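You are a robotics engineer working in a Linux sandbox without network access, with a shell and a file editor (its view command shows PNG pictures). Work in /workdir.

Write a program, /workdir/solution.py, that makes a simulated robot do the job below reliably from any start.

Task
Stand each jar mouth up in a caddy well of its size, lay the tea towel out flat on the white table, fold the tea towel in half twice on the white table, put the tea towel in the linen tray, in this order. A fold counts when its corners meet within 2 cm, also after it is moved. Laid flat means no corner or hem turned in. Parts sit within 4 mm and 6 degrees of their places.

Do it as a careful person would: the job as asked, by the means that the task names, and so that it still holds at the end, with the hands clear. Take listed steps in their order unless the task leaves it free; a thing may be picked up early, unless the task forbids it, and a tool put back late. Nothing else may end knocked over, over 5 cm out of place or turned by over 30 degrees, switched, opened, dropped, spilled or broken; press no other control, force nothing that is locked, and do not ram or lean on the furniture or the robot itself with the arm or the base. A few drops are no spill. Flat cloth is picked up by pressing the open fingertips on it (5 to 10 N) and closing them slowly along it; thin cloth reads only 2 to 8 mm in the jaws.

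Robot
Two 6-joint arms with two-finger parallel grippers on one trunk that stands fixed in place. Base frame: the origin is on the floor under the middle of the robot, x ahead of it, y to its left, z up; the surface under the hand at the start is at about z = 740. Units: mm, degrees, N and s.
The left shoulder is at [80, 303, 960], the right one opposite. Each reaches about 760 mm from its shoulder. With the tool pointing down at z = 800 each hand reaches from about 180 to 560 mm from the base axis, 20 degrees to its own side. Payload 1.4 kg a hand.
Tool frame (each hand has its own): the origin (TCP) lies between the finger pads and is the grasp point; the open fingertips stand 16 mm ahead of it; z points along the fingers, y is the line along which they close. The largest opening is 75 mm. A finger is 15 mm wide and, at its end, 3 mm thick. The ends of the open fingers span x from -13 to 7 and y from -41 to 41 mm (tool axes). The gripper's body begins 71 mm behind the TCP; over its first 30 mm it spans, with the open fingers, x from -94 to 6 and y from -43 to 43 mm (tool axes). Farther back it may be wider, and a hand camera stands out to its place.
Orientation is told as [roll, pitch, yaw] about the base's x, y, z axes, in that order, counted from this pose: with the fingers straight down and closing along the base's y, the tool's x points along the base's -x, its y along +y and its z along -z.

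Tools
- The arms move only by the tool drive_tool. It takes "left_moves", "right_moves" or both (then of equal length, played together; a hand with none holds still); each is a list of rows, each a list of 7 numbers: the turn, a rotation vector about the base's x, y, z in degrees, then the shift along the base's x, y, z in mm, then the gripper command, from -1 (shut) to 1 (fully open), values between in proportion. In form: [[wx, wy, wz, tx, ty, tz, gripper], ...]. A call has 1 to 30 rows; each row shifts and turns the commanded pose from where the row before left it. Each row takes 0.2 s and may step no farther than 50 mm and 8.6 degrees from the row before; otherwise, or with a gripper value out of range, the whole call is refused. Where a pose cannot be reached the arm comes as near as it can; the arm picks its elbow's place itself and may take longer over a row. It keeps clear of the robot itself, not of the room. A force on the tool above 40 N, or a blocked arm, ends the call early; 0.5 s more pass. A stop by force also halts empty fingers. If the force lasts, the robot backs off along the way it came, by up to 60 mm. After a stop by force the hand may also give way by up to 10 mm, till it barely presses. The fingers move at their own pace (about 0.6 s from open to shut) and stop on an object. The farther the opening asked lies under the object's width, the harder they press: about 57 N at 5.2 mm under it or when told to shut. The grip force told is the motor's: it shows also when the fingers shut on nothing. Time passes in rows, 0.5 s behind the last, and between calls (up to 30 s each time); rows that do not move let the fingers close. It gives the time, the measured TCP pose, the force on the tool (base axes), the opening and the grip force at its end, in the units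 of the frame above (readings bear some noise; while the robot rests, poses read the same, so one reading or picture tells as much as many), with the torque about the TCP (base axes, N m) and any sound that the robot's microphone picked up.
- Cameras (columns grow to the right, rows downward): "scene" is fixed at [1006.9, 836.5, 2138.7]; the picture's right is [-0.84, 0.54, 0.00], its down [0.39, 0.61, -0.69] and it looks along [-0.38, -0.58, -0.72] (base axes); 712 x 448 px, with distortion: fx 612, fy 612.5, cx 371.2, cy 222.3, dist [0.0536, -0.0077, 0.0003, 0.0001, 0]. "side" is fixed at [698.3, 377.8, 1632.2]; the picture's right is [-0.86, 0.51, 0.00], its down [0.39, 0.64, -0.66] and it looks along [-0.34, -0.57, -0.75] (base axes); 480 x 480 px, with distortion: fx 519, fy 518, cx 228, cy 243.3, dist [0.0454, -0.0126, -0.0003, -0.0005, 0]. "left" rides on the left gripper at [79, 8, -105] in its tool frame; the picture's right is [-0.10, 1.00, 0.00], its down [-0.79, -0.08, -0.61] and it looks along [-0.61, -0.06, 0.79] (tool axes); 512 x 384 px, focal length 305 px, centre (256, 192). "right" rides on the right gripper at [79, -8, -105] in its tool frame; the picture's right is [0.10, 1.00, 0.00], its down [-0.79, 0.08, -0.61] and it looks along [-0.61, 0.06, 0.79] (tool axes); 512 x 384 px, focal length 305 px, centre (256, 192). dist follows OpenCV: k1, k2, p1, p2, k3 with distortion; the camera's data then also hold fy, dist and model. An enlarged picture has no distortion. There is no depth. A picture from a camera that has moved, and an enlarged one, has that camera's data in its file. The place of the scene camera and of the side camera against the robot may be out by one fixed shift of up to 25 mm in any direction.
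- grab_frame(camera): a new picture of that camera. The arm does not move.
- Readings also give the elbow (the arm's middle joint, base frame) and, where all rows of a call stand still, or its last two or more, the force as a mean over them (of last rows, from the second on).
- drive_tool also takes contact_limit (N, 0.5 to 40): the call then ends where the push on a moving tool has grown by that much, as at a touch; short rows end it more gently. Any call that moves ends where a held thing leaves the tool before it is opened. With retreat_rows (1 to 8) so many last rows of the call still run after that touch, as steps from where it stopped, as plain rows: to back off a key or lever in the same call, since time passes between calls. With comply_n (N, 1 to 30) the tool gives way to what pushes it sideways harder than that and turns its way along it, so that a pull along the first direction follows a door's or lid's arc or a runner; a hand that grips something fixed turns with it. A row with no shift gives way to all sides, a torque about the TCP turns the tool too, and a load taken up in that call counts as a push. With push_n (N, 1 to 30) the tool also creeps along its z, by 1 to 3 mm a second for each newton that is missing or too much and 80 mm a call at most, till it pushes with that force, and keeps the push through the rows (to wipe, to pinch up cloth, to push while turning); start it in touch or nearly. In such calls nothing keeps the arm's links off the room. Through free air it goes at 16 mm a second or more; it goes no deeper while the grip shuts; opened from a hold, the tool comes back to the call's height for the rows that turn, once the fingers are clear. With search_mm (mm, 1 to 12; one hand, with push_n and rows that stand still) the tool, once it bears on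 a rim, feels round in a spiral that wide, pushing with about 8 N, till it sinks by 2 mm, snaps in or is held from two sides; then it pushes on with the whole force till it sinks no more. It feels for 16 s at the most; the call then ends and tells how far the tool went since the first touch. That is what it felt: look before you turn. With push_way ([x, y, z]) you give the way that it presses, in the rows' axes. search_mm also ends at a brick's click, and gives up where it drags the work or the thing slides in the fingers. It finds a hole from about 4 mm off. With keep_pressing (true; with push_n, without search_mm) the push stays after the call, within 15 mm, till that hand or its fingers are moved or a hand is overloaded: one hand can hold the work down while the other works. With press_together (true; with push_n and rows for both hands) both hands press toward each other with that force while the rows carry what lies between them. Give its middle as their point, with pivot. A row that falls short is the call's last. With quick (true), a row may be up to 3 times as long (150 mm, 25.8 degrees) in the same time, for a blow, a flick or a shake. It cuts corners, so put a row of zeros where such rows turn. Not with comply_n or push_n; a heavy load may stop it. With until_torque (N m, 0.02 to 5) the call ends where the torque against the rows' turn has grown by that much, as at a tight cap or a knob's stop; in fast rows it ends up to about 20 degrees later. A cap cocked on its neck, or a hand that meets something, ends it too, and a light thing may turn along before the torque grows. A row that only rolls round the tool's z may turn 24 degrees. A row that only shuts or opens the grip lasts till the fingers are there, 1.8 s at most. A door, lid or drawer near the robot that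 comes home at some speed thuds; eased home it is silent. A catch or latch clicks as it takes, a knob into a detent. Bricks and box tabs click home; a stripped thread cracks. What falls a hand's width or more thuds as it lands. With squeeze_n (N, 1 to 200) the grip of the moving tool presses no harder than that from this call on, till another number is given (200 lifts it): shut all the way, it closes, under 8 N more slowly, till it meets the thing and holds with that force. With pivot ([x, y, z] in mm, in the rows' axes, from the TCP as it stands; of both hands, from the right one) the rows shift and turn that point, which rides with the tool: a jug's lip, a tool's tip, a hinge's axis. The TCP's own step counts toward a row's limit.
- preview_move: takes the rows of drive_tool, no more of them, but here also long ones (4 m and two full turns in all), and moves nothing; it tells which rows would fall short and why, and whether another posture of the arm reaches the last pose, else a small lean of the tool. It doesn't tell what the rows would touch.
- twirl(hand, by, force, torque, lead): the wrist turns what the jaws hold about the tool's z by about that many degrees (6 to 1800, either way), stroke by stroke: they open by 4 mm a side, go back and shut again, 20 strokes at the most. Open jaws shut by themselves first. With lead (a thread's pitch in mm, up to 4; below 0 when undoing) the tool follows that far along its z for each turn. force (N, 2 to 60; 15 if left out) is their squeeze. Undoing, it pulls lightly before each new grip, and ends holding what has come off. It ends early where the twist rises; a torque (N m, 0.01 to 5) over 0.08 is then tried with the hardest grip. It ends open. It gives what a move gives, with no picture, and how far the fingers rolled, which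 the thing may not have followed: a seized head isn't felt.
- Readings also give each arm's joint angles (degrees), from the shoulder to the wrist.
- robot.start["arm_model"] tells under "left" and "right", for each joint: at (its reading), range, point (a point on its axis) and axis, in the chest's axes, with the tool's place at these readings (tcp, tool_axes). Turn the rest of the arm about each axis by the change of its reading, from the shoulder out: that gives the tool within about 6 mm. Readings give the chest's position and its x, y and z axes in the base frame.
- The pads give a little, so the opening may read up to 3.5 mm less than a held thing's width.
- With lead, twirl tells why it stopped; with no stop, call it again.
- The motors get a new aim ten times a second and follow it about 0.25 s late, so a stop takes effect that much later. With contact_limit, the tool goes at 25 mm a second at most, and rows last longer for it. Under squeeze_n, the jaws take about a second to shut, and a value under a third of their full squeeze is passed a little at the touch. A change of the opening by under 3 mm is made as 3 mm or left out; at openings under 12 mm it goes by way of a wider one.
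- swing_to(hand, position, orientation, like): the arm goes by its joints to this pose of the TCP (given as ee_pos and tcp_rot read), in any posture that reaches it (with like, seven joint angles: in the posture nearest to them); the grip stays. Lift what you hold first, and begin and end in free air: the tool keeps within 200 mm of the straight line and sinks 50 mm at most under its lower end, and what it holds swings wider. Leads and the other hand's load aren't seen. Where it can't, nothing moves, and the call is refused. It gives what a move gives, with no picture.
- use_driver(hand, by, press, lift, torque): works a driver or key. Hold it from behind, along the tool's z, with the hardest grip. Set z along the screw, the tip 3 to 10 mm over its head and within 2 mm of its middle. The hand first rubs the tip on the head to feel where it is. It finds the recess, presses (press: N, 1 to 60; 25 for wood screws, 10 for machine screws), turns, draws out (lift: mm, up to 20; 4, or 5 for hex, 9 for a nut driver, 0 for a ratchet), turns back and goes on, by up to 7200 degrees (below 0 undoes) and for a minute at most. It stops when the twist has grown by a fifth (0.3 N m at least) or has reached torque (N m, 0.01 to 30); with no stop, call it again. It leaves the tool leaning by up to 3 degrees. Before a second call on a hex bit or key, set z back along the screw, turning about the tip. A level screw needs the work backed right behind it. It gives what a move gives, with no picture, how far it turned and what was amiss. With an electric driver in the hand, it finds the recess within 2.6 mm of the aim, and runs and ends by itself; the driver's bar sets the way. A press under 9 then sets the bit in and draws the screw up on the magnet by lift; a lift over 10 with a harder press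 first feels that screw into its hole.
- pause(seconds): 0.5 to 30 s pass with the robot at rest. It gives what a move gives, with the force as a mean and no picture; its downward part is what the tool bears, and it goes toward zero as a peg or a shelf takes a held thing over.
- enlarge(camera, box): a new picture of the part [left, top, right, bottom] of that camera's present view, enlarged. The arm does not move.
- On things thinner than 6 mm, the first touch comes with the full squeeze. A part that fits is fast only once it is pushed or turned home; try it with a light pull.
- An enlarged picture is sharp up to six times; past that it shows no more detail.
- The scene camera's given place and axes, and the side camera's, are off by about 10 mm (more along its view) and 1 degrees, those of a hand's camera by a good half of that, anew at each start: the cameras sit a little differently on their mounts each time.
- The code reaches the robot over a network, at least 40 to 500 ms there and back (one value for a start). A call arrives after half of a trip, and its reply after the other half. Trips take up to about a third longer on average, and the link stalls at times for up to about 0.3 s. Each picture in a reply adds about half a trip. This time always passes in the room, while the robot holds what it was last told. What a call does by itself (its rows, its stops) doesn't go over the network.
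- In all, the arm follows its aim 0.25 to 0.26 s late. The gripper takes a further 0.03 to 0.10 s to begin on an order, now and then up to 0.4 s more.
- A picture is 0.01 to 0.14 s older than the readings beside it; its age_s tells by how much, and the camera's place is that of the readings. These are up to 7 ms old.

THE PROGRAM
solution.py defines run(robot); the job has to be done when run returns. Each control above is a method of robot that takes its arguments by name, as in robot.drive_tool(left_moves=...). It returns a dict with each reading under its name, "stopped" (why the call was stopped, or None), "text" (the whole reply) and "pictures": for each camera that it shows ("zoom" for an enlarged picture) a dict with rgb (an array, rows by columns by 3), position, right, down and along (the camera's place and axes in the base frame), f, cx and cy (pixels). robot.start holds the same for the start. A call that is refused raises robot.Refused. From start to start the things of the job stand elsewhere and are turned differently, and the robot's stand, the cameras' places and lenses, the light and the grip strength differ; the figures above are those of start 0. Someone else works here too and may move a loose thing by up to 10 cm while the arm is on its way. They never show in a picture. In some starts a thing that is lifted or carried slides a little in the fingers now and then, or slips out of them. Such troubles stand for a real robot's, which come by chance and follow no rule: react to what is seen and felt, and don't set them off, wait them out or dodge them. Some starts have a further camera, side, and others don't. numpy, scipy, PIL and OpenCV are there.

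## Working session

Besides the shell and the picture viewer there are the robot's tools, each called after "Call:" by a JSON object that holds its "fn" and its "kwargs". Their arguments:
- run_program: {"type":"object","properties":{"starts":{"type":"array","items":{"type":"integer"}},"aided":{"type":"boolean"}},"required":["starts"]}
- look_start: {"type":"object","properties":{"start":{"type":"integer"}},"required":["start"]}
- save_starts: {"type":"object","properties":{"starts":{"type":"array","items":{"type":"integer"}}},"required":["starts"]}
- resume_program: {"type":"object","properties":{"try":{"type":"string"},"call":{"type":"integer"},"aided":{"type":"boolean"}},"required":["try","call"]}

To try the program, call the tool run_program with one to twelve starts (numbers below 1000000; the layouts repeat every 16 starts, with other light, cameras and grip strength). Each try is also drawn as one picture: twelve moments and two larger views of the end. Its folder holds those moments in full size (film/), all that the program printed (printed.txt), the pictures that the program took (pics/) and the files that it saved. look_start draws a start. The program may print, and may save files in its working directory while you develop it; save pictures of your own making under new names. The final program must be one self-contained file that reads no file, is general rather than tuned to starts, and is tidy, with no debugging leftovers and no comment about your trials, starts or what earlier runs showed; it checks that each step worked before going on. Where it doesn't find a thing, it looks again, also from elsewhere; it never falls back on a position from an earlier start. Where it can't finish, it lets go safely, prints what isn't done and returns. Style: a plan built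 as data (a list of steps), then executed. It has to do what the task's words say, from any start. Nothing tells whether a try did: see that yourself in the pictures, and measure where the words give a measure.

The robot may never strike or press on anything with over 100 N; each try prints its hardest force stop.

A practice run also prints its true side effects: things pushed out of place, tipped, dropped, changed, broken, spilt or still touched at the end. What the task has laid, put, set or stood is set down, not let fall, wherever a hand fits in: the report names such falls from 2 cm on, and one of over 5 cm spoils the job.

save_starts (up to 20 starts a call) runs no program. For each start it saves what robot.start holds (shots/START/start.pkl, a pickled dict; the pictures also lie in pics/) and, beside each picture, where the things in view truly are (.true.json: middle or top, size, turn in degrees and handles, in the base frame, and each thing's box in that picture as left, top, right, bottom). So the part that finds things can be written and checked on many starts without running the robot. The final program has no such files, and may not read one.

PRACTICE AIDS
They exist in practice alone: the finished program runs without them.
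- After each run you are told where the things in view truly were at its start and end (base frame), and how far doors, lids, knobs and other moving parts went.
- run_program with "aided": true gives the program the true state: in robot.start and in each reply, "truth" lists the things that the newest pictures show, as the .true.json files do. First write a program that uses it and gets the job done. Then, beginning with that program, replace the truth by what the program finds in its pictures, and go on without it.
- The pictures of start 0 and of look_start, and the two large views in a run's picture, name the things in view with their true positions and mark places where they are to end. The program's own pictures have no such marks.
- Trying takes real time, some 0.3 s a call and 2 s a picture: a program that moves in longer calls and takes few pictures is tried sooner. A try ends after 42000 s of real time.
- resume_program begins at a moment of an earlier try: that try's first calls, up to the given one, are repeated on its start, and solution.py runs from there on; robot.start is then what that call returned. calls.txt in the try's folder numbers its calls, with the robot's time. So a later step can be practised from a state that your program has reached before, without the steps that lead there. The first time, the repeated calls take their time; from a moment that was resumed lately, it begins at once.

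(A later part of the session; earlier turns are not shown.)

View /workdir/view/b.png

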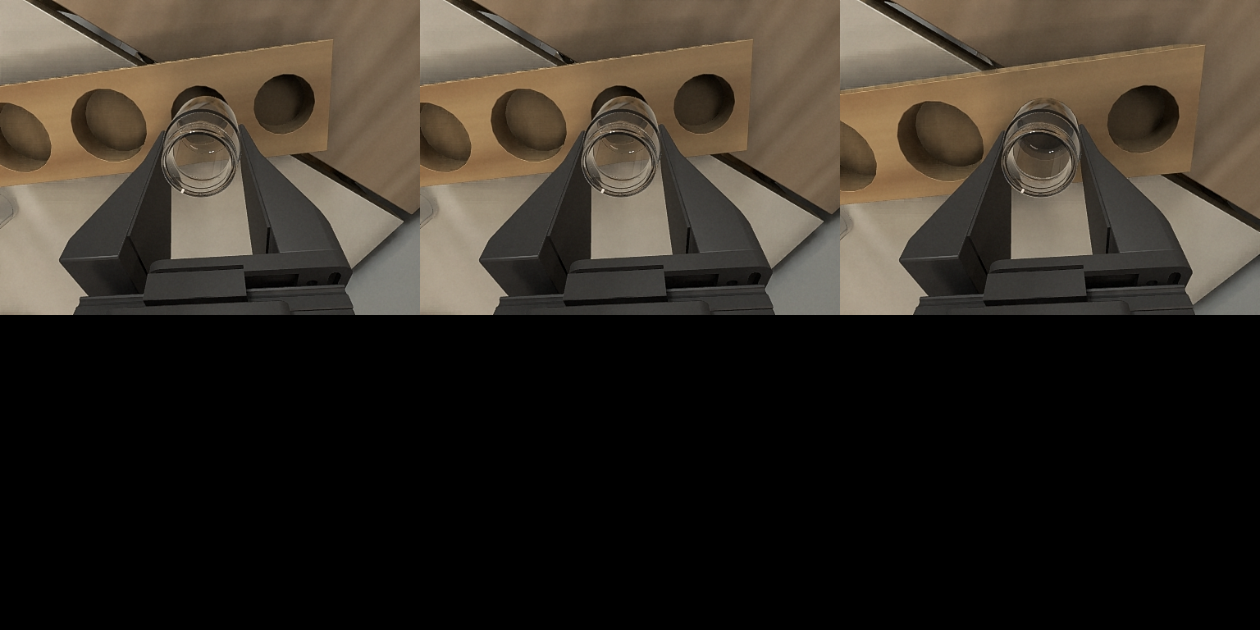

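```bash
cd /workdir; cat > /tmp/m.py <<'E'
import cv2,numpy as np,glob,pickle
L=[]
with open('/workdir/runs/110_start140/log.pk','rb') as h:
    for i in range(92): L.append(pickle.load(h))
T=[]
for i in range(73,89):
    n,k,r=L[i]; m=np.array(k.get('left_moves',np.zeros((1,7))))
    print(i,n,r.get('time'),r.get('left_ee_pos'),r.get('left_tcp_rot'),r.get('left_width'),r.get('left_ft_force'),r.get('stopped'),len(m),m[:,3:6].sum(0).round(),[(t['name'][:5],np.round(t['middle']).tolist()) for t in r.get('truth') or [] if 'jar' in t['name'] and 'large' not in t['name']])
    if i in(82,83,84): print((np.array(L[i-1][2].get('left_ee_pos') or L[i-2][2]['left_ee_pos'])+m[:,3:6].cumsum(0))[::2].round().tolist(), r.get('left_joint angles'))
    for c,p in r['pictures'].items(): T.append(cv2.resize(cv2.imdecode(p['rgb'],1)[...,::-1],(420,315)))
T=T[:6]; T+=[0*T[0]]*(6-len(T)); cv2.imwrite('/workdir/view/b.png',np.vstack([np.hstack(T[:3]),np.hstack(T[3:])]))
E
python3 /tmp/m.py; cat src/20*
```

```text
# ------------------------------------------------------------------------------------------ motion

ROW_SHIFT, ROW_TURN, ROWS_PER_CALL = 48.0, 8.3 * DEG, 30


def row_lengths(arm, joints):
    """The length of each step of a joint path, in rows at full speed."""
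    position, tool = arm.forward(joints)
    turn = norm(to_rotvec(tool[1:] @ np.swapaxes(tool[:-1], 1, 2)))
    swing = abs(np.diff(joints, axis=0)).max(axis=1) / 1.3
    return np.maximum(norm(np.diff(position, axis=0)) / ROW_SHIFT, np.maximum(turn, swing) / ROW_TURN)


def resample(values, stations, wanted):
    return np.stack([np.interp(wanted, stations, column) for column in np.transpose(values)], axis=1)


class Rig:
    """Moves the two arms along joint paths, making up for the friction of their soft joints."""

    def __init__(self, robot):
        self.robot, self.time = robot, 0.0
        self.arms = [Arm(name, robot.start) for name in ("left", "right")]

    def other(self, arm):
        return self.arms[arm is self.arms[0]]

    def call(self, control, **arguments):
        try:
            reply = getattr(self.robot, control)(**arguments)
        except self.robot.Refused as refusal:
            raise Trouble(f"{control} was refused: {refusal}") from refusal
        if "left_ee_pos" in reply:
            self.time = reply["time"]
            for arm in self.arms:
                arm.take(reply)
        return reply

    def send(self, aims, openings=None, **options):
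        """Commands, for each arm, a series of joint aims (as read), one row each, and perhaps of openings.

        Returns why the arms did not get through it, if they did not.
        """
        series = {}
        for arm, joints in aims.items():
            jaws = np.full(len(joints), arm.opening) if openings is None else openings
            series[arm] = np.column_stack([[arm.aim, *np.clip(joints, JOINT_LOW, JOINT_HIGH)], [jaws[0], *jaws]])
        while True:
            lengths = np.max([row_lengths(arm, s[:, :6]) for arm, s in series.items()], axis=0)
            if lengths.max() <= 1:
                break
            steps = np.hstack([0] + [i + np.arange(1, n + 1) / n for i, n in enumerate(lengths // 1 + 1)])
            series = {arm: resample(s, np.arange(len(s)), steps) for arm, s in series.items()}
        for first in range(0, len(lengths), ROWS_PER_CALL):
            parts = {arm: s[first:first + ROWS_PER_CALL + 1] for arm, s in series.items()}
            reply = self.call("drive_tool", **options, **{arm.name + "_moves": self.rows(arm, part) for arm, part in parts.items()})
            for arm, part in parts.items():
                arm.aim, arm.opening = part[-1, :6], part[-1, 6]
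            fault = reply["stopped"] or next((key for key in reply if "out of reach" in key), None)
            if fault:
                for arm in self.arms:
                    self.resync(arm)
                if "left the tool" in fault:
                    raise Slip("something slipped from the fingers")
                return fault
        return None

    @staticmethod
    def rows(arm, series):
        position, tool = arm.forward(series[:, :6])
        turns = to_rotvec(tool[1:] @ np.swapaxes(tool[:-1], 1, 2)) / DEG
        grips = np.clip(2 * series[1:, 6] / FULL_OPENING - 1, -1, 1)
        return np.column_stack([turns, np.diff(position, axis=0), grips]).tolist()

    def follow(self, paths, speed=1.0, press=0.0, rest=1, sliding=False, opening=None):
        """Runs equally long joint paths together; `press` is a downward force and `opening` that of the jaws at their end."""
        paths = {arm: np.vstack([arm.joints, path]) for arm, path in paths.items()}
        lengths = np.max([row_lengths(arm, path) for arm, path in paths.items()], axis=0)
        stations = np.concatenate([[0], np.cumsum(lengths + 1e-6)])
        pace = np.concatenate([[0.6], np.ones(int(stations[-1] / (0.92 * speed))), [0.55, 0.2]])
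        wanted = stations[-1] * np.cumsum(pace) / pace.sum()
        aims, steady = {}, {}
        for arm, path in paths.items():
            joints = resample(path, stations, wanted)
            senses = self.senses(path[0], joints, arm.sense)
            aim = arm.to_read(joints, senses) + senses * arm.dead_band(joints)
            torque = arm.jacobian(joints[-1], arm.forward(joints[-1])[0])[2] * -press / 1000
            aims[arm] = np.vstack([aim + sliding * torque / STIFFNESS] + [aim[-1] + torque / STIFFNESS] * rest)
            arm.sense = senses[-1]
            steady[arm] = (joints[-1] - joints[max(len(joints) - 6, 0)]) * arm.sense > 3 * DEG
        shares = np.pad(wanted / wanted[-1], (1, rest), constant_values=(0, 1))[:-1]
        fault = self.send(aims, opening and arm.opening + shares * (opening - arm.opening))
        if fault and any(norm(arm.tip - arm.tip_at(path[-1])) > 35 for arm, path in paths.items()):
            raise Trouble(f"a move fell short: {fault}")
        if not (press or fault):
            for arm, moved in steady.items():
                ratio = (arm.aim - arm.read) * arm.sense / arm.dead_band(arm.read)
                arm.friction[moved] *= np.clip(ratio[moved], 0.6, 1.6) ** 0.2

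    @staticmethod
    def senses(start, joints, sense):
        """The direction in which each joint is travelling at each point of a path."""
        farthest, senses = start, []
        for q in joints:
            sense = np.where(abs(q - farthest) > 0.08 * DEG, np.sign(q - farthest), sense)
            farthest = np.where((q - farthest) * sense > 0, q, farthest)
            senses.append(sense)
        return np.array(senses)

    def settle(self, goals, within=1.0, point=FINGERTIP, tries=4):
        """Nudges sticking joints till a point on each tool is that near to where it should be."""
        for _ in range(tries):
            aims = {}
            for arm, goal in goals.items():
                (position, tool), (wanted, axes) = arm.pose, arm.forward(goal)
                error = goal - arm.joints
                near = norm(position + tool @ point - wanted - axes @ point) < within
                if near and abs(error).max() < within * 0.8 * DEG:
                    continue
                moving = abs(error) > 0.07 * DEG
                sense = np.where(moving, np.sign(error), arm.sense)
                reversal = (sense - arm.sense) * (0.85 * arm.dead_band(goal) + GEAR_PLAY)
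                aims[arm] = [arm.aim + moving * error + reversal] * 2
                arm.sense = sense
            if not aims:
                return
            self.send(aims)

    def set_jaws(self, openings, **options):
        for arm, opening in openings.items():
            arm.opening = opening
        self.send({arm: [arm.aim] * 2 for arm in openings}, **options)

    def resync(self, arm):
        """Makes the command known again after a call that has shifted it by itself."""
        position, tool = arm.forward(arm.read)
        angles = Rotation.from_matrix(tool @ attitude(0, 0).T).as_euler("xyz", degrees=True)
        arm.aim, arm.sense = arm.read.copy(), np.zeros(6)
        with suppress(Trouble):
            self.call("swing_to", hand=arm.name, position=position.tolist(), orientation=angles.tolist(), like=arm.angles)

    def wait(self, seconds):
        self.call("pause", seconds=seconds)

Traceback (most recent call last):
  File "/tmp/m.py", line 8, in <module>
    print(i,n,r.get('time'),r.get('left_ee_pos'),r.get('left_tcp_rot'),r.get('left_width'),r.get('left_ft_force'),r.get('stopped'),len(m),m[:,3:6].sum(0).round(),[(t['name'][:5],np.round(t['middle']).tolist()) for t in r.get('truth') or [] if 'jar' in t['name'] and 'large' not in t['name']])
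                                                                                                                                                                                           ~^^^^^^^^^^
KeyError: 'middle'
```

```bash
cd /workdir; sed -i "s/np.round(t\['middle'\])/np.round(next(v for k,v in t.items() if k in ('middle','top','centre','center','position','pos')))/" /tmp/m.py; python3 /tmp/m.py 2>&1 | cut -c1-420
```

```text
73 drive_tool 177.7 [478.4, 428.4, 855.7] [-1.2, 10.4, -48.7] 60.1 [-0.2, -0.9, -1.1] None 9 [ 3. -0. 82.] [('jar c', [447.0, 395.0, 757.0]), ('small', [354.0, 231.0, 773.0]), ('small', [486.0, 424.0, 783.0])]
74 grab_frame None None None None None None 1 [0. 0. 0.] [('jar c', [447.0, 395.0, 757.0]), ('small', [354.0, 231.0, 773.0]), ('small', [486.0, 424.0, 783.0])]
75 drive_tool 182.0 [354.2, 230.9, 853.6] [-2.8, -22.8, -47.0] 60.1 [1.8, 1.0, 0.4] None 12 [-131. -203.  -14.] [('jar c', [447.0, 395.0, 757.0]), ('small', [354.0, 231.0, 773.0]), ('small', [486.0, 424.0, 783.0])]
76 grab_frame None None None None None None 1 [0. 0. 0.] [('jar c', [447.0, 395.0, 757.0]), ('small', [354.0, 231.0, 773.0]), ('small', [486.0, 424.0, 783.0])]
77 drive_tool 184.6 [350.6, 230.9, 835.7] [-2.7, -22.7, -46.7] 60.1 [-0.1, -0.4, 1.8] None 5 [ -6.   4. -28.] [('jar c', [447.0, 395.0, 757.0]), ('small', [354.0, 231.0, 773.0]), ('small', [486.0, 424.0, 783.0])]
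78 drive_tool 187.0 [350.2, 230.7, 788.4] [-2.4, -22.2, -46.8] 60.1 [0.6, -0.1, 0.7] None 8 [ -1.   0. -47.] [('jar c', [447.0, 395.0, 757.0]), ('small', [354.0, 231.0, 773.0]), ('small', [486.0, 424.0, 783.0])]
79 grab_frame None None None None None None 1 [0. 0. 0.] [('jar c', [447.0, 395.0, 757.0]), ('small', [354.0, 231.0, 773.0]), ('small', [486.0, 424.0, 783.0])]
80 drive_tool 189.1 [350.4, 230.6, 788.4] [-2.4, -22.3, -46.9] 40.9 [1.1, 0.5, 6.3] None 2 [0. 0. 0.] [('jar c', [447.0, 395.0, 757.0]), ('small', [355.0, 231.0, 773.0]), ('small', [486.0, 424.0, 783.0])]
81 grab_frame None None None None None None 1 [0. 0. 0.] [('jar c', [447.0, 395.0, 757.0]), ('small', [355.0, 231.0, 773.0]), ('small', [486.0, 424.0, 783.0])]
82 drive_tool 193.6 [348.2, 231.2, 836.3] [-3.0, -21.4, -46.6] 34.4 [-0.3, 0.7, -2.7] None 8 [11. -1. 64.] [('jar c', [447.0, 395.0, 757.0]), ('small', [350.0, 233.0, 798.0]), ('small', [486.0, 424.0, 783.0])]
[[362.0, 230.0, 809.0], [362.0, 230.0, 827.0], [361.0, 230.0, 846.0], [361.0, 230.0, 853.0]] [9.8, 8.2, 0.0, 130.2, 26.0, 74.9, -35.2]
83 drive_tool 200.4 [531.1, 507.0, 836.8] [-4.8, -19.3, 26.0] 34.4 [-6.2, -3.3, -1.4] None 30 [182. 281. -11.] [('jar c', [463.0, 594.0, 757.0]), ('small', [526.0, 499.0, 799.0]), ('small', [507.0, 573.0, 783.0])]
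[[356.0, 235.0, 828.0], [378.0, 262.0, 827.0], [406.0, 287.0, 827.0], [427.0, 321.0, 826.0], [423.0, 356.0, 832.0], [427.0, 394.0, 827.0], [417.0, 427.0, 826.0], [413.0, 463.0, 826.0], [410.0, 498.0, 826.0], [406.0, 534.0, 826.0], [439.0, 529.0, 826.0], [472.0, 523.0, 826.0], [500.0, 518.0, 826.0], [523.0, 514.0, 826.0], [530.0, 512.0, 826.0]] [-25.3, 52.0, 0.0, 62.1, 46.6, 85.4, 0.7]
84 drive_tool 201.5 [531.3, 506.9, 836.7] [-4.7, -19.2, 26.1] 34.4 [-6.1, -2.5, -1.7] None 1 [0. 0. 0.] [('jar c', [463.0, 594.0, 757.0]), ('small', [527.0, 499.0, 798.0]), ('small', [507.0, 573.0, 783.0])]
[[531.0, 507.0, 837.0]] [-25.2, 52.1, 0.0, 61.9, 46.7, 85.6, 0.9]
85 drive_tool 203.0 [532.8, 508.7, 837.4] [-4.3, -19.8, 26.2] 52.4 [-4.6, -1.6, -0.6] None 2 [0. 0. 0.] [('jar c', [463.0, 594.0, 757.0]), ('small', [488.0, 460.0, 761.0]), ('small', [507.0, 573.0, 783.0])]
86 drive_tool 205.2 [531.3, 507.4, 895.0] [-4.3, -19.0, 26.2] 52.4 [-0.9, 0.8, -1.9] None 7 [-3. -3. 77.] [('jar c', [463.0, 594.0, 757.0]), ('small', [488.0, 460.0, 761.0]), ('small', [507.0, 573.0, 783.0])]
87 drive_tool 208.8 [341.8, 513.6, 1020.0] [4.6, -14.9, -40.0] 75.1 [2.9, 2.2, 2.0] None 13 [-197.    0.  110.] [('jar c', [463.0, 594.0, 757.0]), ('small', [488.0, 460.0, 761.0]), ('small', [507.0, 573.0, 783.0])]
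88 grab_frame None None None None None None 1 [0. 0. 0.] [('jar c', [463.0, 594.0, 757.0]), ('small', [488.0, 460.0, 761.0]), ('small', [507.0, 573.0, 783.0])]
```

```bash
cd /workdir; grep -n "CARRY_Z" src/*; grep -n -i "neck\|class JarKind\|^SMALL\|^LARGE" src/*; grep -n -A8 "^def jar_grip\|^def jar_opening" src/60*; grep -n -A14 "class JarKind" src/*; grep -n "TRAY" src/0* src/4* src/55*; grep -n -A14 "def let_go" src/50*; cat > dev/t116.py <<'E'
# montage of ALL close-ups of quartered corners for some starts
import re,glob,sys,cv2,numpy as np
tiles=[]
for s in sys.argv[2:]:
    d=f'/workdir/runs/{sys.argv[1]}_start{s}'; im=cv2.imread(d+'/corners.png'); k=0; on=False
    for l in open(d+'/out.txt'):
        b=l.split('] ',1)[-1]
        if 'HAUL Doubling' in l: on=True
        if 'STEP FAILED' in l: on=False
        if (b.startswith('ledges') or b.startswith('single_layer')) and 'TROUBLE' not in b:
            if on and b.startswith('ledges'):
                t=im[k//10*151:k//10*151+151,k%10*151:k%10*151+151].copy(); cv2.putText(t,s,(2,145),0,.5,(0,0,0),2); tiles.append(t)
            k+=1
tiles+= [0*tiles[0]]*(-len(tiles)%10)
cv2.imwrite('/workdir/view/a.png',np.vstack([np.hstack(tiles[i:i+10]) for i in range(0,len(tiles),10)]))
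E
python3 dev/t116.py 110 129 130 132 134 135 136 142 143
```

```text
src/62_jar_move.py:3:CARRY_Z = CADDY_TOP + 14
src/62_jar_move.py:107:            feet = at_height(way, CARRY_Z + rise + self.kind.radius * np.sin(norm(way[:, 3:])))
src/62_jar_move.py:119:        feet = at_height(self.mouth, CARRY_Z) + square_steps(100, 20)
src/62_jar_move.py:218:            self.twist_to(self.foot, at_height(self.foot, CARRY_Z), np.zeros((2, 3)), 1)
src/42_jars_see.py:4:class JarKind:
19:def jar_opening(kind, spare):
20-    return min(2 * (kind.radius + spare), FULL_OPENING)
21-
22-
23:def jar_grip(arm, kind, foot, axes, lean):
24-    """Joint angles that hold a jar by the top of its body, the fingers leaning along its x axis."""
25-    tip_height = max(kind.shoulder - 26, CADDY_TOP - WELL_FLOOR + 7)
26-    height = tip_height + FINGERTIP[2] * np.cos(lean) + 3 * abs(np.sin(lean))
27-    return arm.inverse(foot + height[..., None] * axes[..., 2], axes @ attitude(0, lean))
28-
29-
30-def well_foot(caddy, well):
31-    return caddy.to_room(np.array([WELL_PLACES[well], 0, WELL_FLOOR]))
src/42_jars_see.py:4:class JarKind:
src/42_jars_see.py-5-    name: str
src/42_jars_see.py-6-    radius: float
src/42_jars_see.py-7-    height: float
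src/42_jars_see.py-8-
src/42_jars_see.py-9-    @property
src/42_jars_see.py-10-    def shoulder(self):
src/42_jars_see.py-11-        return self.height - 22
src/42_jars_see.py-12-
src/42_jars_see.py-13-    @property
src/42_jars_see.py-14-    def profile(self):
src/42_jars_see.py-15-        """Height and radius of the outer edges of the foot, the shoulder and the lip."""
src/42_jars_see.py-16-        return (0.7, self.radius - 0.7), (self.shoulder, self.radius), (self.height - 0.5, self.radius - 3.5)
src/42_jars_see.py-17-
src/42_jars_see.py-18-    @property
src/40_find.py:157:    lines = grid.merge(views, (TRAY_TOP + TRAY_FLOOR) / 2, dark_line)
src/40_find.py:160:    return best_rectangle(grid, lambda normal: lines, TRAY_HALF - 2, lambda axes: on_table)
src/45_room.py:29:        return TRAY_FLOOR if self.tray.outside(point) < 0 else TABLE_Z
src/45_room.py:52:            gaps.append(outside_prism(abs(self.tray.outside(points) + 2) - 2, height - TRAY_TOP))
95:    def let_go(self, *arms):
96-        """Opens hands and lifts those that are low off whatever is under them."""
97-        for arm in arms or self.arms:
98-            if arm.opening < FULL_OPENING:
99-                self.rig.set_jaws({arm: min(max(arm.width + 18, 45), FULL_OPENING)})
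100-            position, tool = arm.pose
101-            path = arm.inverse(np.linspace(position, at_height(position, SAFE_HEIGHT + 45), 12), tool)
102-            path = path[np.minimum.accumulate(arm.slack(path)) > min(arm.slack(arm.joints), 0) - 2 * DEG]
103-            if position[2] < SAFE_HEIGHT + 35:
104-                self.rig.follow({arm: path}, speed=0.4)
105-            arm.opening = FULL_OPENING
106-
107-    def look(self, camera, around=None):
108-        """A new view; with points `around`, enlarged to what holds them, or None if they are out of sight."""
109-        if around is not None:
```

View /workdir/view/a.png

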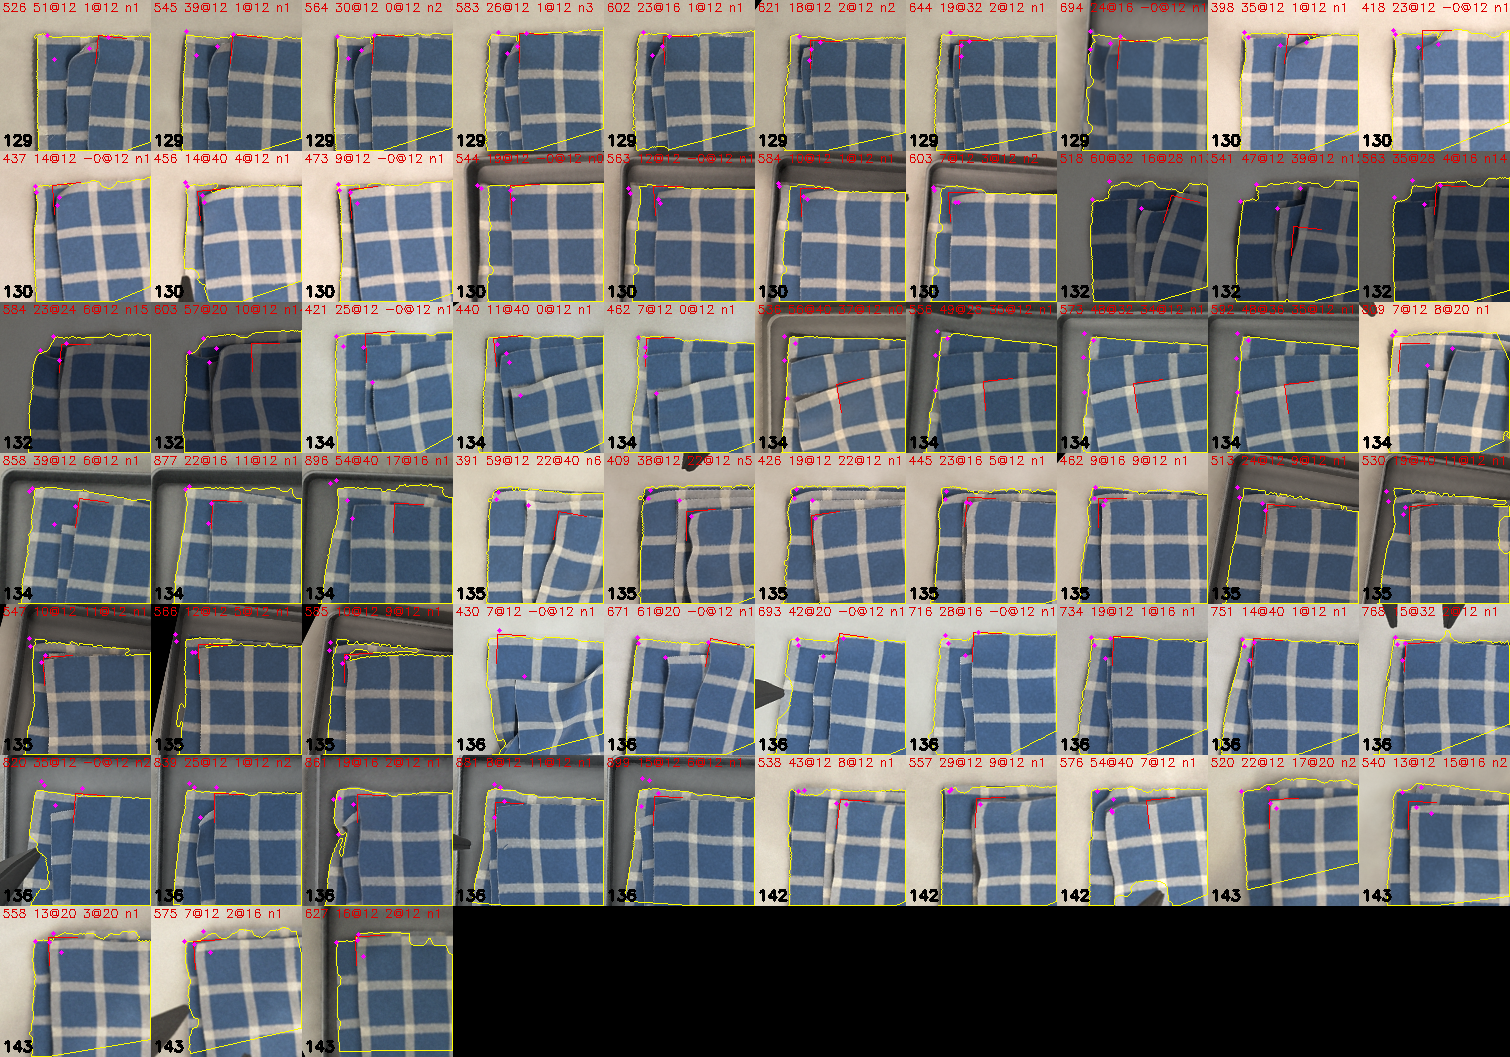

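```bash
cd /workdir; python3 build.py; grep -n "TRAY_HALF\b.*=" src/*; cat > dev/t117.py <<'E'
import re,glob,sys,cv2,pickle,numpy as np
sys.path.insert(0,'/workdir/dev')
from sol import *
Z=151/131; H=np.eye(3)[:2]
fix={('132',541):(48,2),('132',603):(22,8),('134',421):(31,38),('134',440):(22,45),('134',462):(15,48),('134',536):(2,52),('134',556):(0,46),('134',573):(-2,46),('134',592):(-1,46),('134',809):(50,10),('134',896):(12,14),('136',430):(25,35),('142',576):(12,14),('137',709):(20,22)}
class V:
    def __init__(s,t):
        t=t.astype(int); bad=((t[...,2]>200)&(t[...,1]<60))|((t[...,0]<40)&(t[...,1]>230)); s.rgb=cv2.inpaint(np.uint8(t),np.uint8(bad),2,cv2.INPAINT_TELEA)[...,::-1].copy()
        y=np.uint8((t[...,0]<40)&(t[...,1]>230)); c=max(cv2.findContours(cv2.dilate(y,disc(3)),cv2.RETR_EXTERNAL,1)[0],key=cv2.contourArea); m=cv2.erode(cv2.fillPoly(0*y,[cv2.convexHull(c)],1),disc(3))
        s.points=at_height(np.argwhere(m)[:,::-1]/Z-30,0.)
    def project(s,p): return (p[...,:2]+30)*Z
    def unhidden(s): return np.ones(s.rgb.shape[:2],np.float32)
def load(run):
  S=[]
  for d in sorted(glob.glob(f'/workdir/runs/{run}_*')):
    if not glob.glob(d+'/corners.png'): continue
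    im=cv2.imread(d+'/corners.png'); k=0; on=False; s=d.split('start')[1]
    for l in open(d+'/out.txt'):
        b=l.split('] ',1)[-1]
        if 'HAUL Doubling' in l: on=True; S.append([]); first=True
        if 'HAUL Towing' in l: first=True
        if 'STEP FAILED' in l: on=False
        if b.startswith('see_towel') and 'TROUBLE' not in b: L=np.sort(np.array(eval(re.search(r"'sides', array\((\[.*?\])",b)[1])).reshape(2,2)).mean(0)
        if b.startswith(('ledges','single_layer')) and 'TROUBLE' not in b:
            if on and b.startswith('ledges'):
                n=int(l[1:].split()[0]); t=np.array(re.search(r'top \[(.*?)\]',b)[1].split(),float)
                S[-1].append(dict(s=s,n=n,v=V(im[k//10*151:k//10*151+151,k%10*151:k%10*151+151]),got=t,true=np.array(fix.get((s,n),t),float),L=L,first=first)); first=False
            k+=1
  S=[q for q in S if q]
  for q in S:
    pale=max((np.array([*g,0.]) for g in square([-1,1]).reshape(4,2)),key=lambda p:sum(Patch(np.array([*e['got'],0.]),H,p,(28,28),26).fitted(e['v'],2)[1] for e in q))
    for e in q: e['pale']=pale
  return S
if __name__=='__main__':
    S=load(110); R=np.array([[*e['L'],*e['true'],e['first']] for q in S for e in q])
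    for r in (R,R[R[:,4]>0]):
      for i in (0,1):
        p=np.polyfit(r[:,i],r[:,2+i],1); print(p.round(2),-p[1]/p[0],(np.polyval(p,r[:,i])-r[:,2+i]).std(),r[:,2+i].std(),r[:,i].mean(), r[:,2+i].mean())
    for q in S:
      for e in q:
        if not(e['first'] or (e['s'],e['n']) in fix): continue
        v=e['v']; inset=(e['L']-[132,172]).clip(0,16)
        inner,m0=Patch(np.array([*inset+14,0.]),H,e['pale'],(44,44),26).fitted(v,20); out=[]
        for st in square([-CHECK,0,CHECK]).reshape(-1,2):
            c=replace(inner.shifted(st),spot=(20,20),half=19); f,m=c.fitted(v,6)
            if f.corner[:2].min()<-15 or f.corner[0]>72 or f.corner[1]>58: continue
            M=replace(f,spot=(34,34),half=33).fitted(v,4)[1]; E=replace(f,spot=(14,14),half=19).fitted(v,2)[1]
            out.append('%s(%d,%d) %.2f %.2f s%d a%d'%('*' if norm(f.corner[:2]-e['true'])<15 else '',*f.corner[:2],m,M,norm(f.corner-c.corner),norm(f.hems-c.hems).max()/DEG))
        print(e['s'],e['n'],'F'*e['first'],e['L'].round().astype(int),' | '.join(out))
E
python3 dev/t117.py
```

```text
3430 lines
src/35_calib.py:6:TRAY_HALF, TRAY_TOP, TRAY_FLOOR = np.array([127.5, 107.5]), TABLE_Z + 25, TABLE_Z + 4
src/35_calib.py:55:        rim = rectangle_outline(TRAY_HALF, TRAY_TOP, 7, (0.3, 0.4, 0.3), inset=18, is_rim=True)
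[  0.63 -76.9 ] 122.89784704550746 13.681984497374048 15.458472637458645 157.0934065934066 21.395604395604394
[  0.58 -97.63] 167.6209946035399 12.75269209487422 14.061855521331944 188.1868131868132 11.978021978021978
[  0.61 -63.78] 103.73542825101627 15.727534928973846 17.593820877833373 160.02173913043478 34.608695652173914
[  0.58 -99.07] 169.92624142946184 13.403372666816804 14.450750727811807 190.43478260869566 11.956521739130435
129 526 F [168 174] (10,4) 0.61 0.54 s8 a6 | *(54,1) 0.80 0.91 s4 a4 | (10,43) 0.28 0.35 s7 a5 | (48,39) 0.99 0.98 s0 a1
129 694 F [148 196] (-10,6) 0.50 0.44 s8 a5 | *(24,4) 0.98 0.98 s2 a5 | (62,7) 0.98 0.98 s2 a4 | (-11,47) 0.58 0.39 s8 a2 | (21,43) 0.99 0.98 s0 a0 | (59,45) 0.99 0.98 s1 a0
130 398 F [162 186] (2,-5) 0.62 0.63 s6 a3 | *(37,2) 0.85 0.91 s3 a4 | (-1,32) 0.64 0.45 s6 a3 | (33,38) 0.98 0.96 s0 a1
130 544 F [136 194] (-12,-9) 0.45 0.48 s9 a4 | *(20,0) 0.98 0.99 s1 a0 | (59,-1) 0.99 0.98 s0 a1 | (-11,30) 0.48 0.37 s9 a2 | (21,37) 0.98 0.97 s0 a0 | (60,36) 0.98 0.98 s0 a0
132 518 F [169 178] (-7,-3) 0.65 0.55 s11 a16 | (30,0) 0.23 0.38 s9 a7 | (8,38) -0.03 0.31 s13 a10 | (59,35) 0.78 0.85 s1 a3
132 541  [166 172] (1,0) 0.56 0.58 s6 a7 | *(53,2) 0.64 0.85 s10 a10 | (-1,40) 0.12 0.43 s9 a5 | (45,36) 0.86 0.84 s2 a5
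132 603  [165 172] *(22,10) 0.59 0.84 s11 a11 | (56,6) 0.96 0.93 s4 a8 | (-11,41) 0.85 0.80 s9 a10 | (20,45) 0.92 0.93 s3 a4 | (55,42) 0.95 0.93 s2 a3
133 449 F [173 186] (8,4) 0.65 0.56 s7 a4 | *(52,3) 0.77 0.86 s5 a2 | (9,43) 0.44 0.38 s8 a5 | (46,38) 0.96 0.97 s1 a1
133 600 F [156 198] *(6,3) 0.99 0.98 s1 a1 | (45,5) 0.98 0.98 s0 a1 | (3,42) 0.98 0.98 s1 a2 | (43,44) 0.98 0.98 s0 a0
134 421 F [169 190] (-5,-8) 0.43 0.43 s12 a9 | (24,-8) 0.82 0.69 s2 a7 | (62,-8) 0.90 0.70 s3 a5 | (-2,31) 0.56 0.45 s11 a8 | *(30,37) 0.79 0.92 s3 a3 | (63,28) 0.96 0.98 s4 a7
134 440  [164 198] (5,-4) 0.85 0.65 s6 a7 | (44,-7) 0.86 0.69 s5 a7 | (-13,35) 0.17 0.22 s11 a6 | *(18,44) 0.73 0.91 s6 a2 | (53,33) 0.95 0.94 s3 a5
134 462  [160 202] (5,-5) 0.82 0.60 s7 a11 | (44,-4) 0.94 0.65 s3 a7 | *(14,46) 0.74 0.92 s7 a3 | (52,37) 0.96 0.95 s1 a5
134 536 F [168 209] (0,7) 0.66 0.48 s8 a9 | (37,-1) 0.69 0.78 s6 a7 | *(4,53) 0.62 0.91 s9 a7 | (40,43) 0.94 0.95 s3 a7
134 556  [160 208] (0,1) 0.66 0.71 s6 a6 | (36,-3) 0.75 0.82 s4 a6 | *(-2,46) 0.83 0.96 s6 a6 | (36,39) 0.97 0.98 s2 a3
134 573  [161 208] (-2,6) 0.64 0.72 s5 a6 | (35,0) 0.75 0.81 s5 a8 | *(-1,49) 0.86 0.98 s5 a6 | (37,40) 0.98 0.99 s0 a1
134 592  [162 210] (-1,5) 0.61 0.72 s5 a6 | (36,-1) 0.76 0.81 s5 a8 | *(-1,50) 0.86 0.98 s6 a6 | (36,41) 0.98 0.98 s1 a2
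134 809 F [162 197] (5,5) 0.81 0.69 s6 a5 | *(47,6) 0.91 0.95 s0 a0 | (4,43) 0.68 0.63 s4 a6 | (43,44) 0.99 0.94 s1 a3
134 858 F [180 191] (4,7) 0.74 0.58 s6 a1 | *(39,10) 0.95 0.96 s1 a2 | (0,44) 0.74 0.60 s6 a2 | (33,47) 0.98 0.99 s1 a2
134 896  [172 196] *(11,12) 0.94 0.93 s0 a2 | (49,13) 0.96 0.97 s0 a3 | (10,51) 0.99 0.98 s0 a0 | (49,52) 0.98 0.98 s0 a1
135 391 F [164 192] (-14,10) 0.69 0.62 s3 a7 | (17,16) 0.16 0.31 s3 a7 | *(61,20) 0.83 0.87 s0 a3 | (4,51) 0.30 0.28 s9 a7 | (53,54) 0.85 0.72 s4 a2
135 513 F [151 194] (-10,7) 0.87 0.82 s7 a2 | *(21,14) 0.99 0.98 s1 a2 | (59,16) 0.99 0.98 s1 a4 | (18,53) 0.99 0.99 s1 a1 | (56,54) 0.97 0.94 s1 a1
136 430 F [156 198] (7,-2) 0.99 0.80 s3 a8 | (47,-6) 0.85 0.68 s3 a9 | *(15,36) 0.67 0.56 s2 a10 | (51,36) 0.32 0.59 s6 a3
136 671 F [168 182] (19,0) 0.29 0.16 s9 a8 | *(61,1) 0.92 0.93 s2 a3 | (19,26) -0.13 0.19 s5 a5 | (54,37) 0.99 0.97 s0 a2
136 820 F [158 194] (0,8) 0.60 0.46 s10 a5 | *(35,5) 0.97 0.97 s3 a4 | (0,46) 0.51 0.47 s9 a4 | (31,42) 0.99 0.98 s0 a0 | (70,44) 0.97 0.94 s0 a2
137 458 F [168 202] (1,10) 0.02 0.05 s6 a2 | *(45,25) 0.74 0.93 s8 a6 | (0,50) -0.06 0.16 s5 a1 | (40,57) 0.97 0.96 s1 a1
137 665 F [178 202] (-14,25) 0.57 0.61 s6 a4 | *(25,19) 0.93 0.96 s6 a8 | (59,12) 0.99 0.97 s1 a3 | (24,55) 0.98 0.98 s0 a2 | (62,51) 0.99 0.99 s1 a2
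137 709  [170 200] (-12,21) 0.71 0.57 s7 a7 | *(20,23) 0.67 0.90 s9 a8 | (58,14) 0.97 0.97 s3 a4 | (24,52) 0.98 0.96 s1 a1 | (62,49) 0.98 0.96 s1 a1
138 586 F [135 178] *(26,-9) 0.70 0.94 s12 a6 | (66,-2) 0.66 0.93 s11 a11 | (14,30) 0.81 0.80 s6 a5 | (52,33) 0.88 0.79 s5 a9
138 777 F [156 172] (2,-14) 0.37 0.34 s10 a5 | (41,-11) 0.35 0.46 s9 a3 | (-6,18) 0.78 0.78 s1 a5 | *(37,21) 0.68 0.79 s4 a7
142 538 F [164 193] (-3,3) 0.87 0.77 s6 a0 | *(42,8) 0.94 0.97 s2 a0 | (-8,43) 0.94 0.85 s7 a3 | (39,45) 0.98 0.98 s1 a0
142 576  [162 188] *(7,12) 0.80 0.89 s3 a5 | (47,9) 0.95 0.96 s2 a3 | (13,52) 0.97 0.89 s3 a5 | (51,45) 0.97 0.97 s1 a1
143 520 F [159 180] (-11,3) 0.53 0.36 s8 a2 | *(23,9) 0.95 0.97 s2 a4 | (61,7) 0.96 0.96 s1 a2 | (-10,45) 0.53 0.40 s6 a3 | (22,46) 0.97 0.97 s0 a0 | (61,44) 0.97 0.97 s1 a1
143 627 F [130 194] *(16,-3) 0.99 0.99 s0 a0 | (55,-5) 0.98 0.98 s1 a3 | (-14,30) 0.79 0.53 s9 a2 | (17,34) 0.98 0.98 s0 a1 | (56,33) 0.94 0.98 s0 a2
```

```bash
cd /workdir; cat > /tmp/e.py <<'E'
import sys; sys.path.insert(0,'/workdir/dev')
from ed import *
f='70_towel_see.py'
between(f,'    def doubt','    def ledges','''    def doubt(self, patch, match):
        """How unlikely it is that a patch of the check, which matches that well, is the outermost one of its layer."""
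        inward, off_cloth = self.patch.own(patch.corner).sum(), norm(patch.own(self.points)).min()
        return inward / 20 + 40 * max(0.86 - match, 0) + max(off_cloth - 5, 0) / 1.5

    @cached_property
    def top_layer(self):
        """The corner of the uppermost layer, whose check is found well inside and followed outward from there."""
        inner, _ = replace(self.patch.shifted(self.inset + 14), spot=(44, 44)).fitted(self.view, 20)
        fits = [replace(inner.shifted(steps), spot=(34, 34), half=33).fitted(self.view, 8)
                for steps in square([-CHECK, 0, CHECK]).reshape(-1, 2)]
        best, _ = min(fits, key=lambda fit: self.doubt(*fit))
        return replace(best, spot=self.patch.spot, half=self.patch.half).fitted(self.view, 4)[0]

''')
sub(f,('That of the uppermost layer is expected `inset` from it.','That of the uppermost layer lies about `inset` from it.'))
f='74_towel_steps.py'
sub(f,('''its least and greatest short and long sides, those of its top layer and how ragged it may be."""''','''its least and greatest short and long sides, how ragged it may be, the widest
    ledge that will do and by how much its top layer tends to fall short."""'''),
 ('''    top: tuple
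    raggedness: float
''','''    raggedness: float
    ledge: float = 18.0
    inset: tuple = (0, 0)
'''),
 ('(325, 404), (TOWEL_WIDTH, TOWEL_LENGTH), 17)','(325, 404), 17)'),
 ('(203, 324), (186, TOWEL_WIDTH), 21)','(203, 324), 21)'),
 ('(162, 205), (132, 172), 30)','(162, 205), 30, ledge=14, inset=(26, 12))'),
 ('''            inset, floor = (self.towel.sides.mean(axis=0) - shape.top).clip(min=0), station.room.floor(self.oblong.middle)
            corners = [see_corner(station, patch, inset) for patch in self.oblong.loose_corners(floor)]
''','''            patches = self.oblong.loose_corners(station.room.floor(self.oblong.middle))
            corners = [see_corner(station, patch, np.array(shape.inset)) for patch in patches]
'''))
between(f,'def towings','def halving_cost','''def towings(station, oblong):
    """Ways to tow the folded towel over a long side of the tray and into it, by the middle of its second crease."""
    tray, front, options = station.room.tray, oblong.creases[-1], []
    start = at_height(oblong.middle + (oblong.half[0] - SCOOP.depth) * front, station.room.floor(oblong.middle))
    way = tray.axes[:, 1] * np.sign(tray.axes[:, 1] @ (tray.middle - oblong.middle + 100 * front))
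    for beyond, penalty in TOWING_COSTS.items():
        end = at_height(tray.middle, TRAY_FLOOR) + beyond * way
        curve = CubicHermiteSpline([0, 1], [start, end], norm(end - start) * np.array([front, way]))
        track, headings = curve(TOWING_SHARES) + np.outer(TOWING_HEIGHTS, UP), np.unwrap(bearing(curve(TOWING_SHARES, 1)))
        pulls = [Pull(arm, SCOOP, track, headings, 8 * way + 14 * UP, tilt=TOWING_TILTS) for arm in station.arms]
        if np.ptp(headings) < 50 * DEG:
            options += [Option(reach_cost(station.room, pull.arm, track).max() + penalty, [pull], Towing) for pull in pulls]
    return options


''')
sub(f,('''DRAG_COSTS, SPAN_COSTS = {70: 0, 30: 10}, {433: 0, 330: 14}''','''DRAG_COSTS, SPAN_COSTS, TOWING_COSTS = {70: 0, 30: 10}, {433: 0, 330: 14}, {76: 0, 66: 4, 54: 8}'''),
 ('''73, 82, 85]) * DEG
''','''73, 82, 85]) * DEG
TOWING_SHARES = np.array([0, 0.07, 0.15, 0.3, 0.47, 0.64, 0.79, 0.91, 1])
TOWING_HEIGHTS = np.array([19, 24, 38, 47, 47, 46, 40, 30, SCOOP.drop])
TOWING_TILTS = np.array([0, 0, 0, -3, -8, -14, -20, -26, -30]) * DEG
'''))
f='62_jar_move.py'
sub(f,('CADDY_TOP + 14','CADDY_TOP + 28'),
('''        return abs(self.arm.width - 2 * self.kind.radius + 1.5) < 4
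''','''        return abs(self.arm.width - 2 * self.kind.radius + 1.5) < 4

    @property
    def hangs_by_neck(self):
        return 5.5 <= 2 * self.kind.radius - self.arm.width < 12.5
'''),
('''                self.move(path[0], within=4)
''','''                self.move(path[0], within=4)
                if self.hangs_by_neck and self.is_over_its_place:
                    raise Trouble(f"the {self.kind.name} jar has slid in the fingers")
'''),
('''    @property
    def mouth(self):''','''    @property
    def is_over_its_place(self):
        return norm((self.foot - self.jar.foot)[:2]) < 20

    @property
    def mouth(self):'''),
('''    def run(self):
        self.pick()''','''    def give_up(self):
        """Stands the jar on the table, if it is still in the fingers."""
        if self.hangs_by_neck:
            axis = self.axes_in_tool[:, 2]
            self.foot_in_tool = self.foot_in_tool - axis * (self.kind.height + 5 + self.foot_in_tool @ axis)
        if not (self.is_held or self.hangs_by_neck):
            self.jar.foot = at_height(self.foot, TABLE_Z)
        elif self.is_over_its_place and self.jar.is_upright and self.room.caddy.outside(self.foot) > self.kind.radius:
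            self.lower(self.jar.foot, self.plan.pick_yaw)
        else:
            self.set_down(self.refuge(), self.plan.place_yaw)

    def run(self):
        self.pick()'''),
('''            if self.foot_in_tool is not None and self.is_held:
                self.set_down(self.refuge(), self.plan.place_yaw)
            elif self.foot_in_tool is not None:
                self.jar.foot = at_height(self.foot, TABLE_Z)
''','''            if self.foot_in_tool is not None:
                self.give_up()
'''),
('''    def set_down(self, foot, yaw):
        self.carry(foot, yaw)
''','''    def set_down(self, foot, yaw):
        self.carry(foot, yaw)
        self.lower(foot, yaw)

    def lower(self, foot, yaw):
'''))
E
python3 /tmp/e.py; python3 build.py; grep -n "JarKind(" src/*; cat > dev/t118.py <<'E'
import sys; sys.path.insert(0,'/workdir/dev')
from t117 import *
import t117,inspect
def test(S,inset):
  n=0
  for q in S:
    for e in q:
        v=e['v']; K=Corner(v,v.points,Patch(np.zeros(3),H,e['pale']),np.array(inset)); t=K.top_layer.corner[:2]; n+=1
        if norm(t-e['true'])>12: print(e['s'],e['n'],e['true'],t.round())
  print(n)
test(load(110),(16,12))
exec(inspect.getsource(load).replace("if 'HAUL Doubling' in l: on=True; S.append([]); first=True","if 'STEP fold the tea towel in half\\n' in l: on=True; first=True").replace("if 'STEP FAILED' in l:","if 'STEP FAILED' in l or 'HAUL Doubling' in l:").replace("S[-1].append(","S.append([]); S[-1].append("))
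test(load(110),(0,0))
E
python3 dev/t118.py; grep -n "def load\|def save" -A10 dev/*.py | grep -v "^dev/t1" | head -40 | cut -c1-200; ls runs/110_start129 runs/110_start130 | tr '\n' ' '; grep -l "pk')" dev/t9*.py dev/t10*.py | tail -2 | xargs head -8 | cut -c1-200
```

```text
3459 lines
src/42_jars_see.py:24:JAR_KINDS = (JarKind("small", 21.0, 66.0), JarKind("large", 28.0, 94.0))
132 518 [69.  8.] [49. 74.]
132 541 [48.  2.] [87.  5.]
132 584 [23.  6.] [18. 43.]
132 603 [22.  8.] [57.  6.]
134 440 [22. 45.] [53. 33.]
134 536 [ 2. 52.] [40. 41.]
136 430 [25. 35.] [ 8. -4.]
137 571 [14. 15.] [48. 12.]
137 613 [13. 11.] [48.  8.]
137 709 [20. 22.] [58. 12.]
138 624 [-2. 25.] [-4. 63.]
138 643 [ 3. 21.] [-3. 48.]
138 664 [11. 14.] [ 3. 41.]
138 777 [31. 31.] [-10.  64.]
138 796 [49. 33.] [ 5. 61.]
91
132 442 [-1. -1.] [37. -1.]
132 919 [ 7. -1.] [46. -3.]
132 939 [8. 0.] [45. -1.]
134 721 [2. 2.] [-2. 40.]
136 351 [-2. -4.] [36. -5.]
137 808 [-0.  1.] [39.  0.]
138 447 [19. -4.] [60. -4.]
138 467 [14. -4.] [53. -5.]
138 467 [-8.  5.] [29.  3.]
138 490 [15. -3.] [55. -4.]
138 513 [13. -5.] [53. -4.]
138 513 [-9.  5.] [27.  4.]
48
dev/harness.py:42:def save(st,name):
dev/harness.py-43-    r=st.rig.robot; st.rig.robot=None; t=st.__dict__.pop('last_towel',None); dump((st,SPY.known),name+'.pk'); st.rig.robot=r; st.last_towel=t; say('SAVED',name,'after call',SPY.n)
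--
dev/lg.py:4:def load(run,decode=True):
dev/lg.py-5-    out=[]
dev/lg.py-6-    with open(f'/workdir/runs/{run}/log.pk','rb') as f:
dev/lg.py-7-        while True:
dev/lg.py-8-            try: n,k,r=pickle.load(f)
dev/lg.py-9-            except EOFError: break
dev/lg.py-10-            if decode:
dev/lg.py-11-                for p in r['pictures'].values(): p['rgb']=cv2.imdecode(p['rgb'],1)
dev/lg.py-12-            out.append((n,k,r))
dev/lg.py-13-    return out
dev/lg.py-14-def state(run):
--
--
dev/t97.py:7:def load(p): return pickle.load(open('/workdir/runs/'+p,'rb'))[0]
dev/t97.py-8-if __name__=='__main__':
dev/t97.py-9-    RUCK.depth=float(sys.argv[1]); st=load('094_start86/t262.pk'); print(st.room.table.place,st.room.caddy.place,st.room.tray.place)
dev/t97.py-10-    for m,f in (([470,0],90),([470,0],-90),([430,-50],90),([500,-50],80),([470,-50],-100),([400,0],90)):
dev/t97.py-11-        t=T(m,f*DEG,97,157); t0=time.time(); H=sol.Hooking; made=[]
dev/t97.py-12-        class K(H):
dev/t97.py-13-            def __init__(s,*a): H.__init__(s,*a); made.append(s)
dev/t97.py-14-        sol.Hooking=K; o=doublings(st,t); sol.Hooking=H
dev/t97.py-15-        k=made[0]; print(m,f,'hooking %.1f'%k.cost,[round(k.steer(p)[0],1) for p in k.pulls.values()] if all(p is not None for p in k.paths.values()) else 'none', round(k.mutual_gap) if 
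dev/t97.py-16-        h=best_haul(st,o); print('    ',h and show_haul(h),'%.0fs'%(time.time()-t0))
--
dev/xbot.py:58:    def save(s): pickle.dump(s.log,open('log.pkl','wb'))
dev/xbot.py-59-def startno(): return int(os.getcwd().split('start')[-1].split('_')[0])
runs/110_start129: calls.txt corners.png film film.png film1.png log.pk out.txt pics printed.txt solution.py step0.pk step1.pk step2.pk step3.pk step4.pk step5.pk t173.pk t173.png t202.pk t202.png t227.pk t227.png t251.pk t251.png t284.pk t284.png t345.pk t345.png t385.pk t385.png t411.pk t411.png t442.pk t442.png t464.pk t464.png t523.pk t523.png t542.pk t542.png t561.pk t561.png t580.pk t580.png t599.pk t599.png t618.pk t618.png t640.pk t640.png t667.pk t667.png t691.pk t691.png  runs/110_start130: calls.txt corners.png film film.png film1.png log.pk out.txt pics printed.txt solution.py step0.pk step1.pk step2.pk step3.pk step4.pk step5.pk step6.pk step7.pk t174.pk t174.png t202.pk t202.png t228.pk t228.png t253.pk t253.png t278.pk t278.png t317.pk t317.png t339.pk t339.png t395.pk t395.png t415.pk t415.png t434.pk t434.png t453.pk t453.png t470.pk t470.png t496.pk t496.png t514.pk t514.png t540.pk t540.png t560.pk t560.png t581.pk t581.png t599.pk t599.png import sys,pickle,time,glob,numpy as np; sys.path.insert(0,'/workdir/dev'); import sol; from sol import *
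sys.modules['__main__'].__dict__.update({k:v for k,v in sol.__dict__.items() if isinstance(v,type)})
np.set_printoptions(precision=1,suppress=True,linewidth=200,legacy='1.25')
exec(open("/workdir/dev/kit3.py").read())
def T(m,f,a,b,n=1):
    o=heading(f); l=left_of(o); return Oblong(at_height(m,740.)+np.array([a*o-b*l,a*o+b*l,-a*o+b*l,-a*o-b*l]),np.array([o+l]+[l]*(n-1)+[o]*(n>0)))
def load(p): return pickle.load(open('/workdir/runs/'+p,'rb'))[0]
if __name__=='__main__':
```

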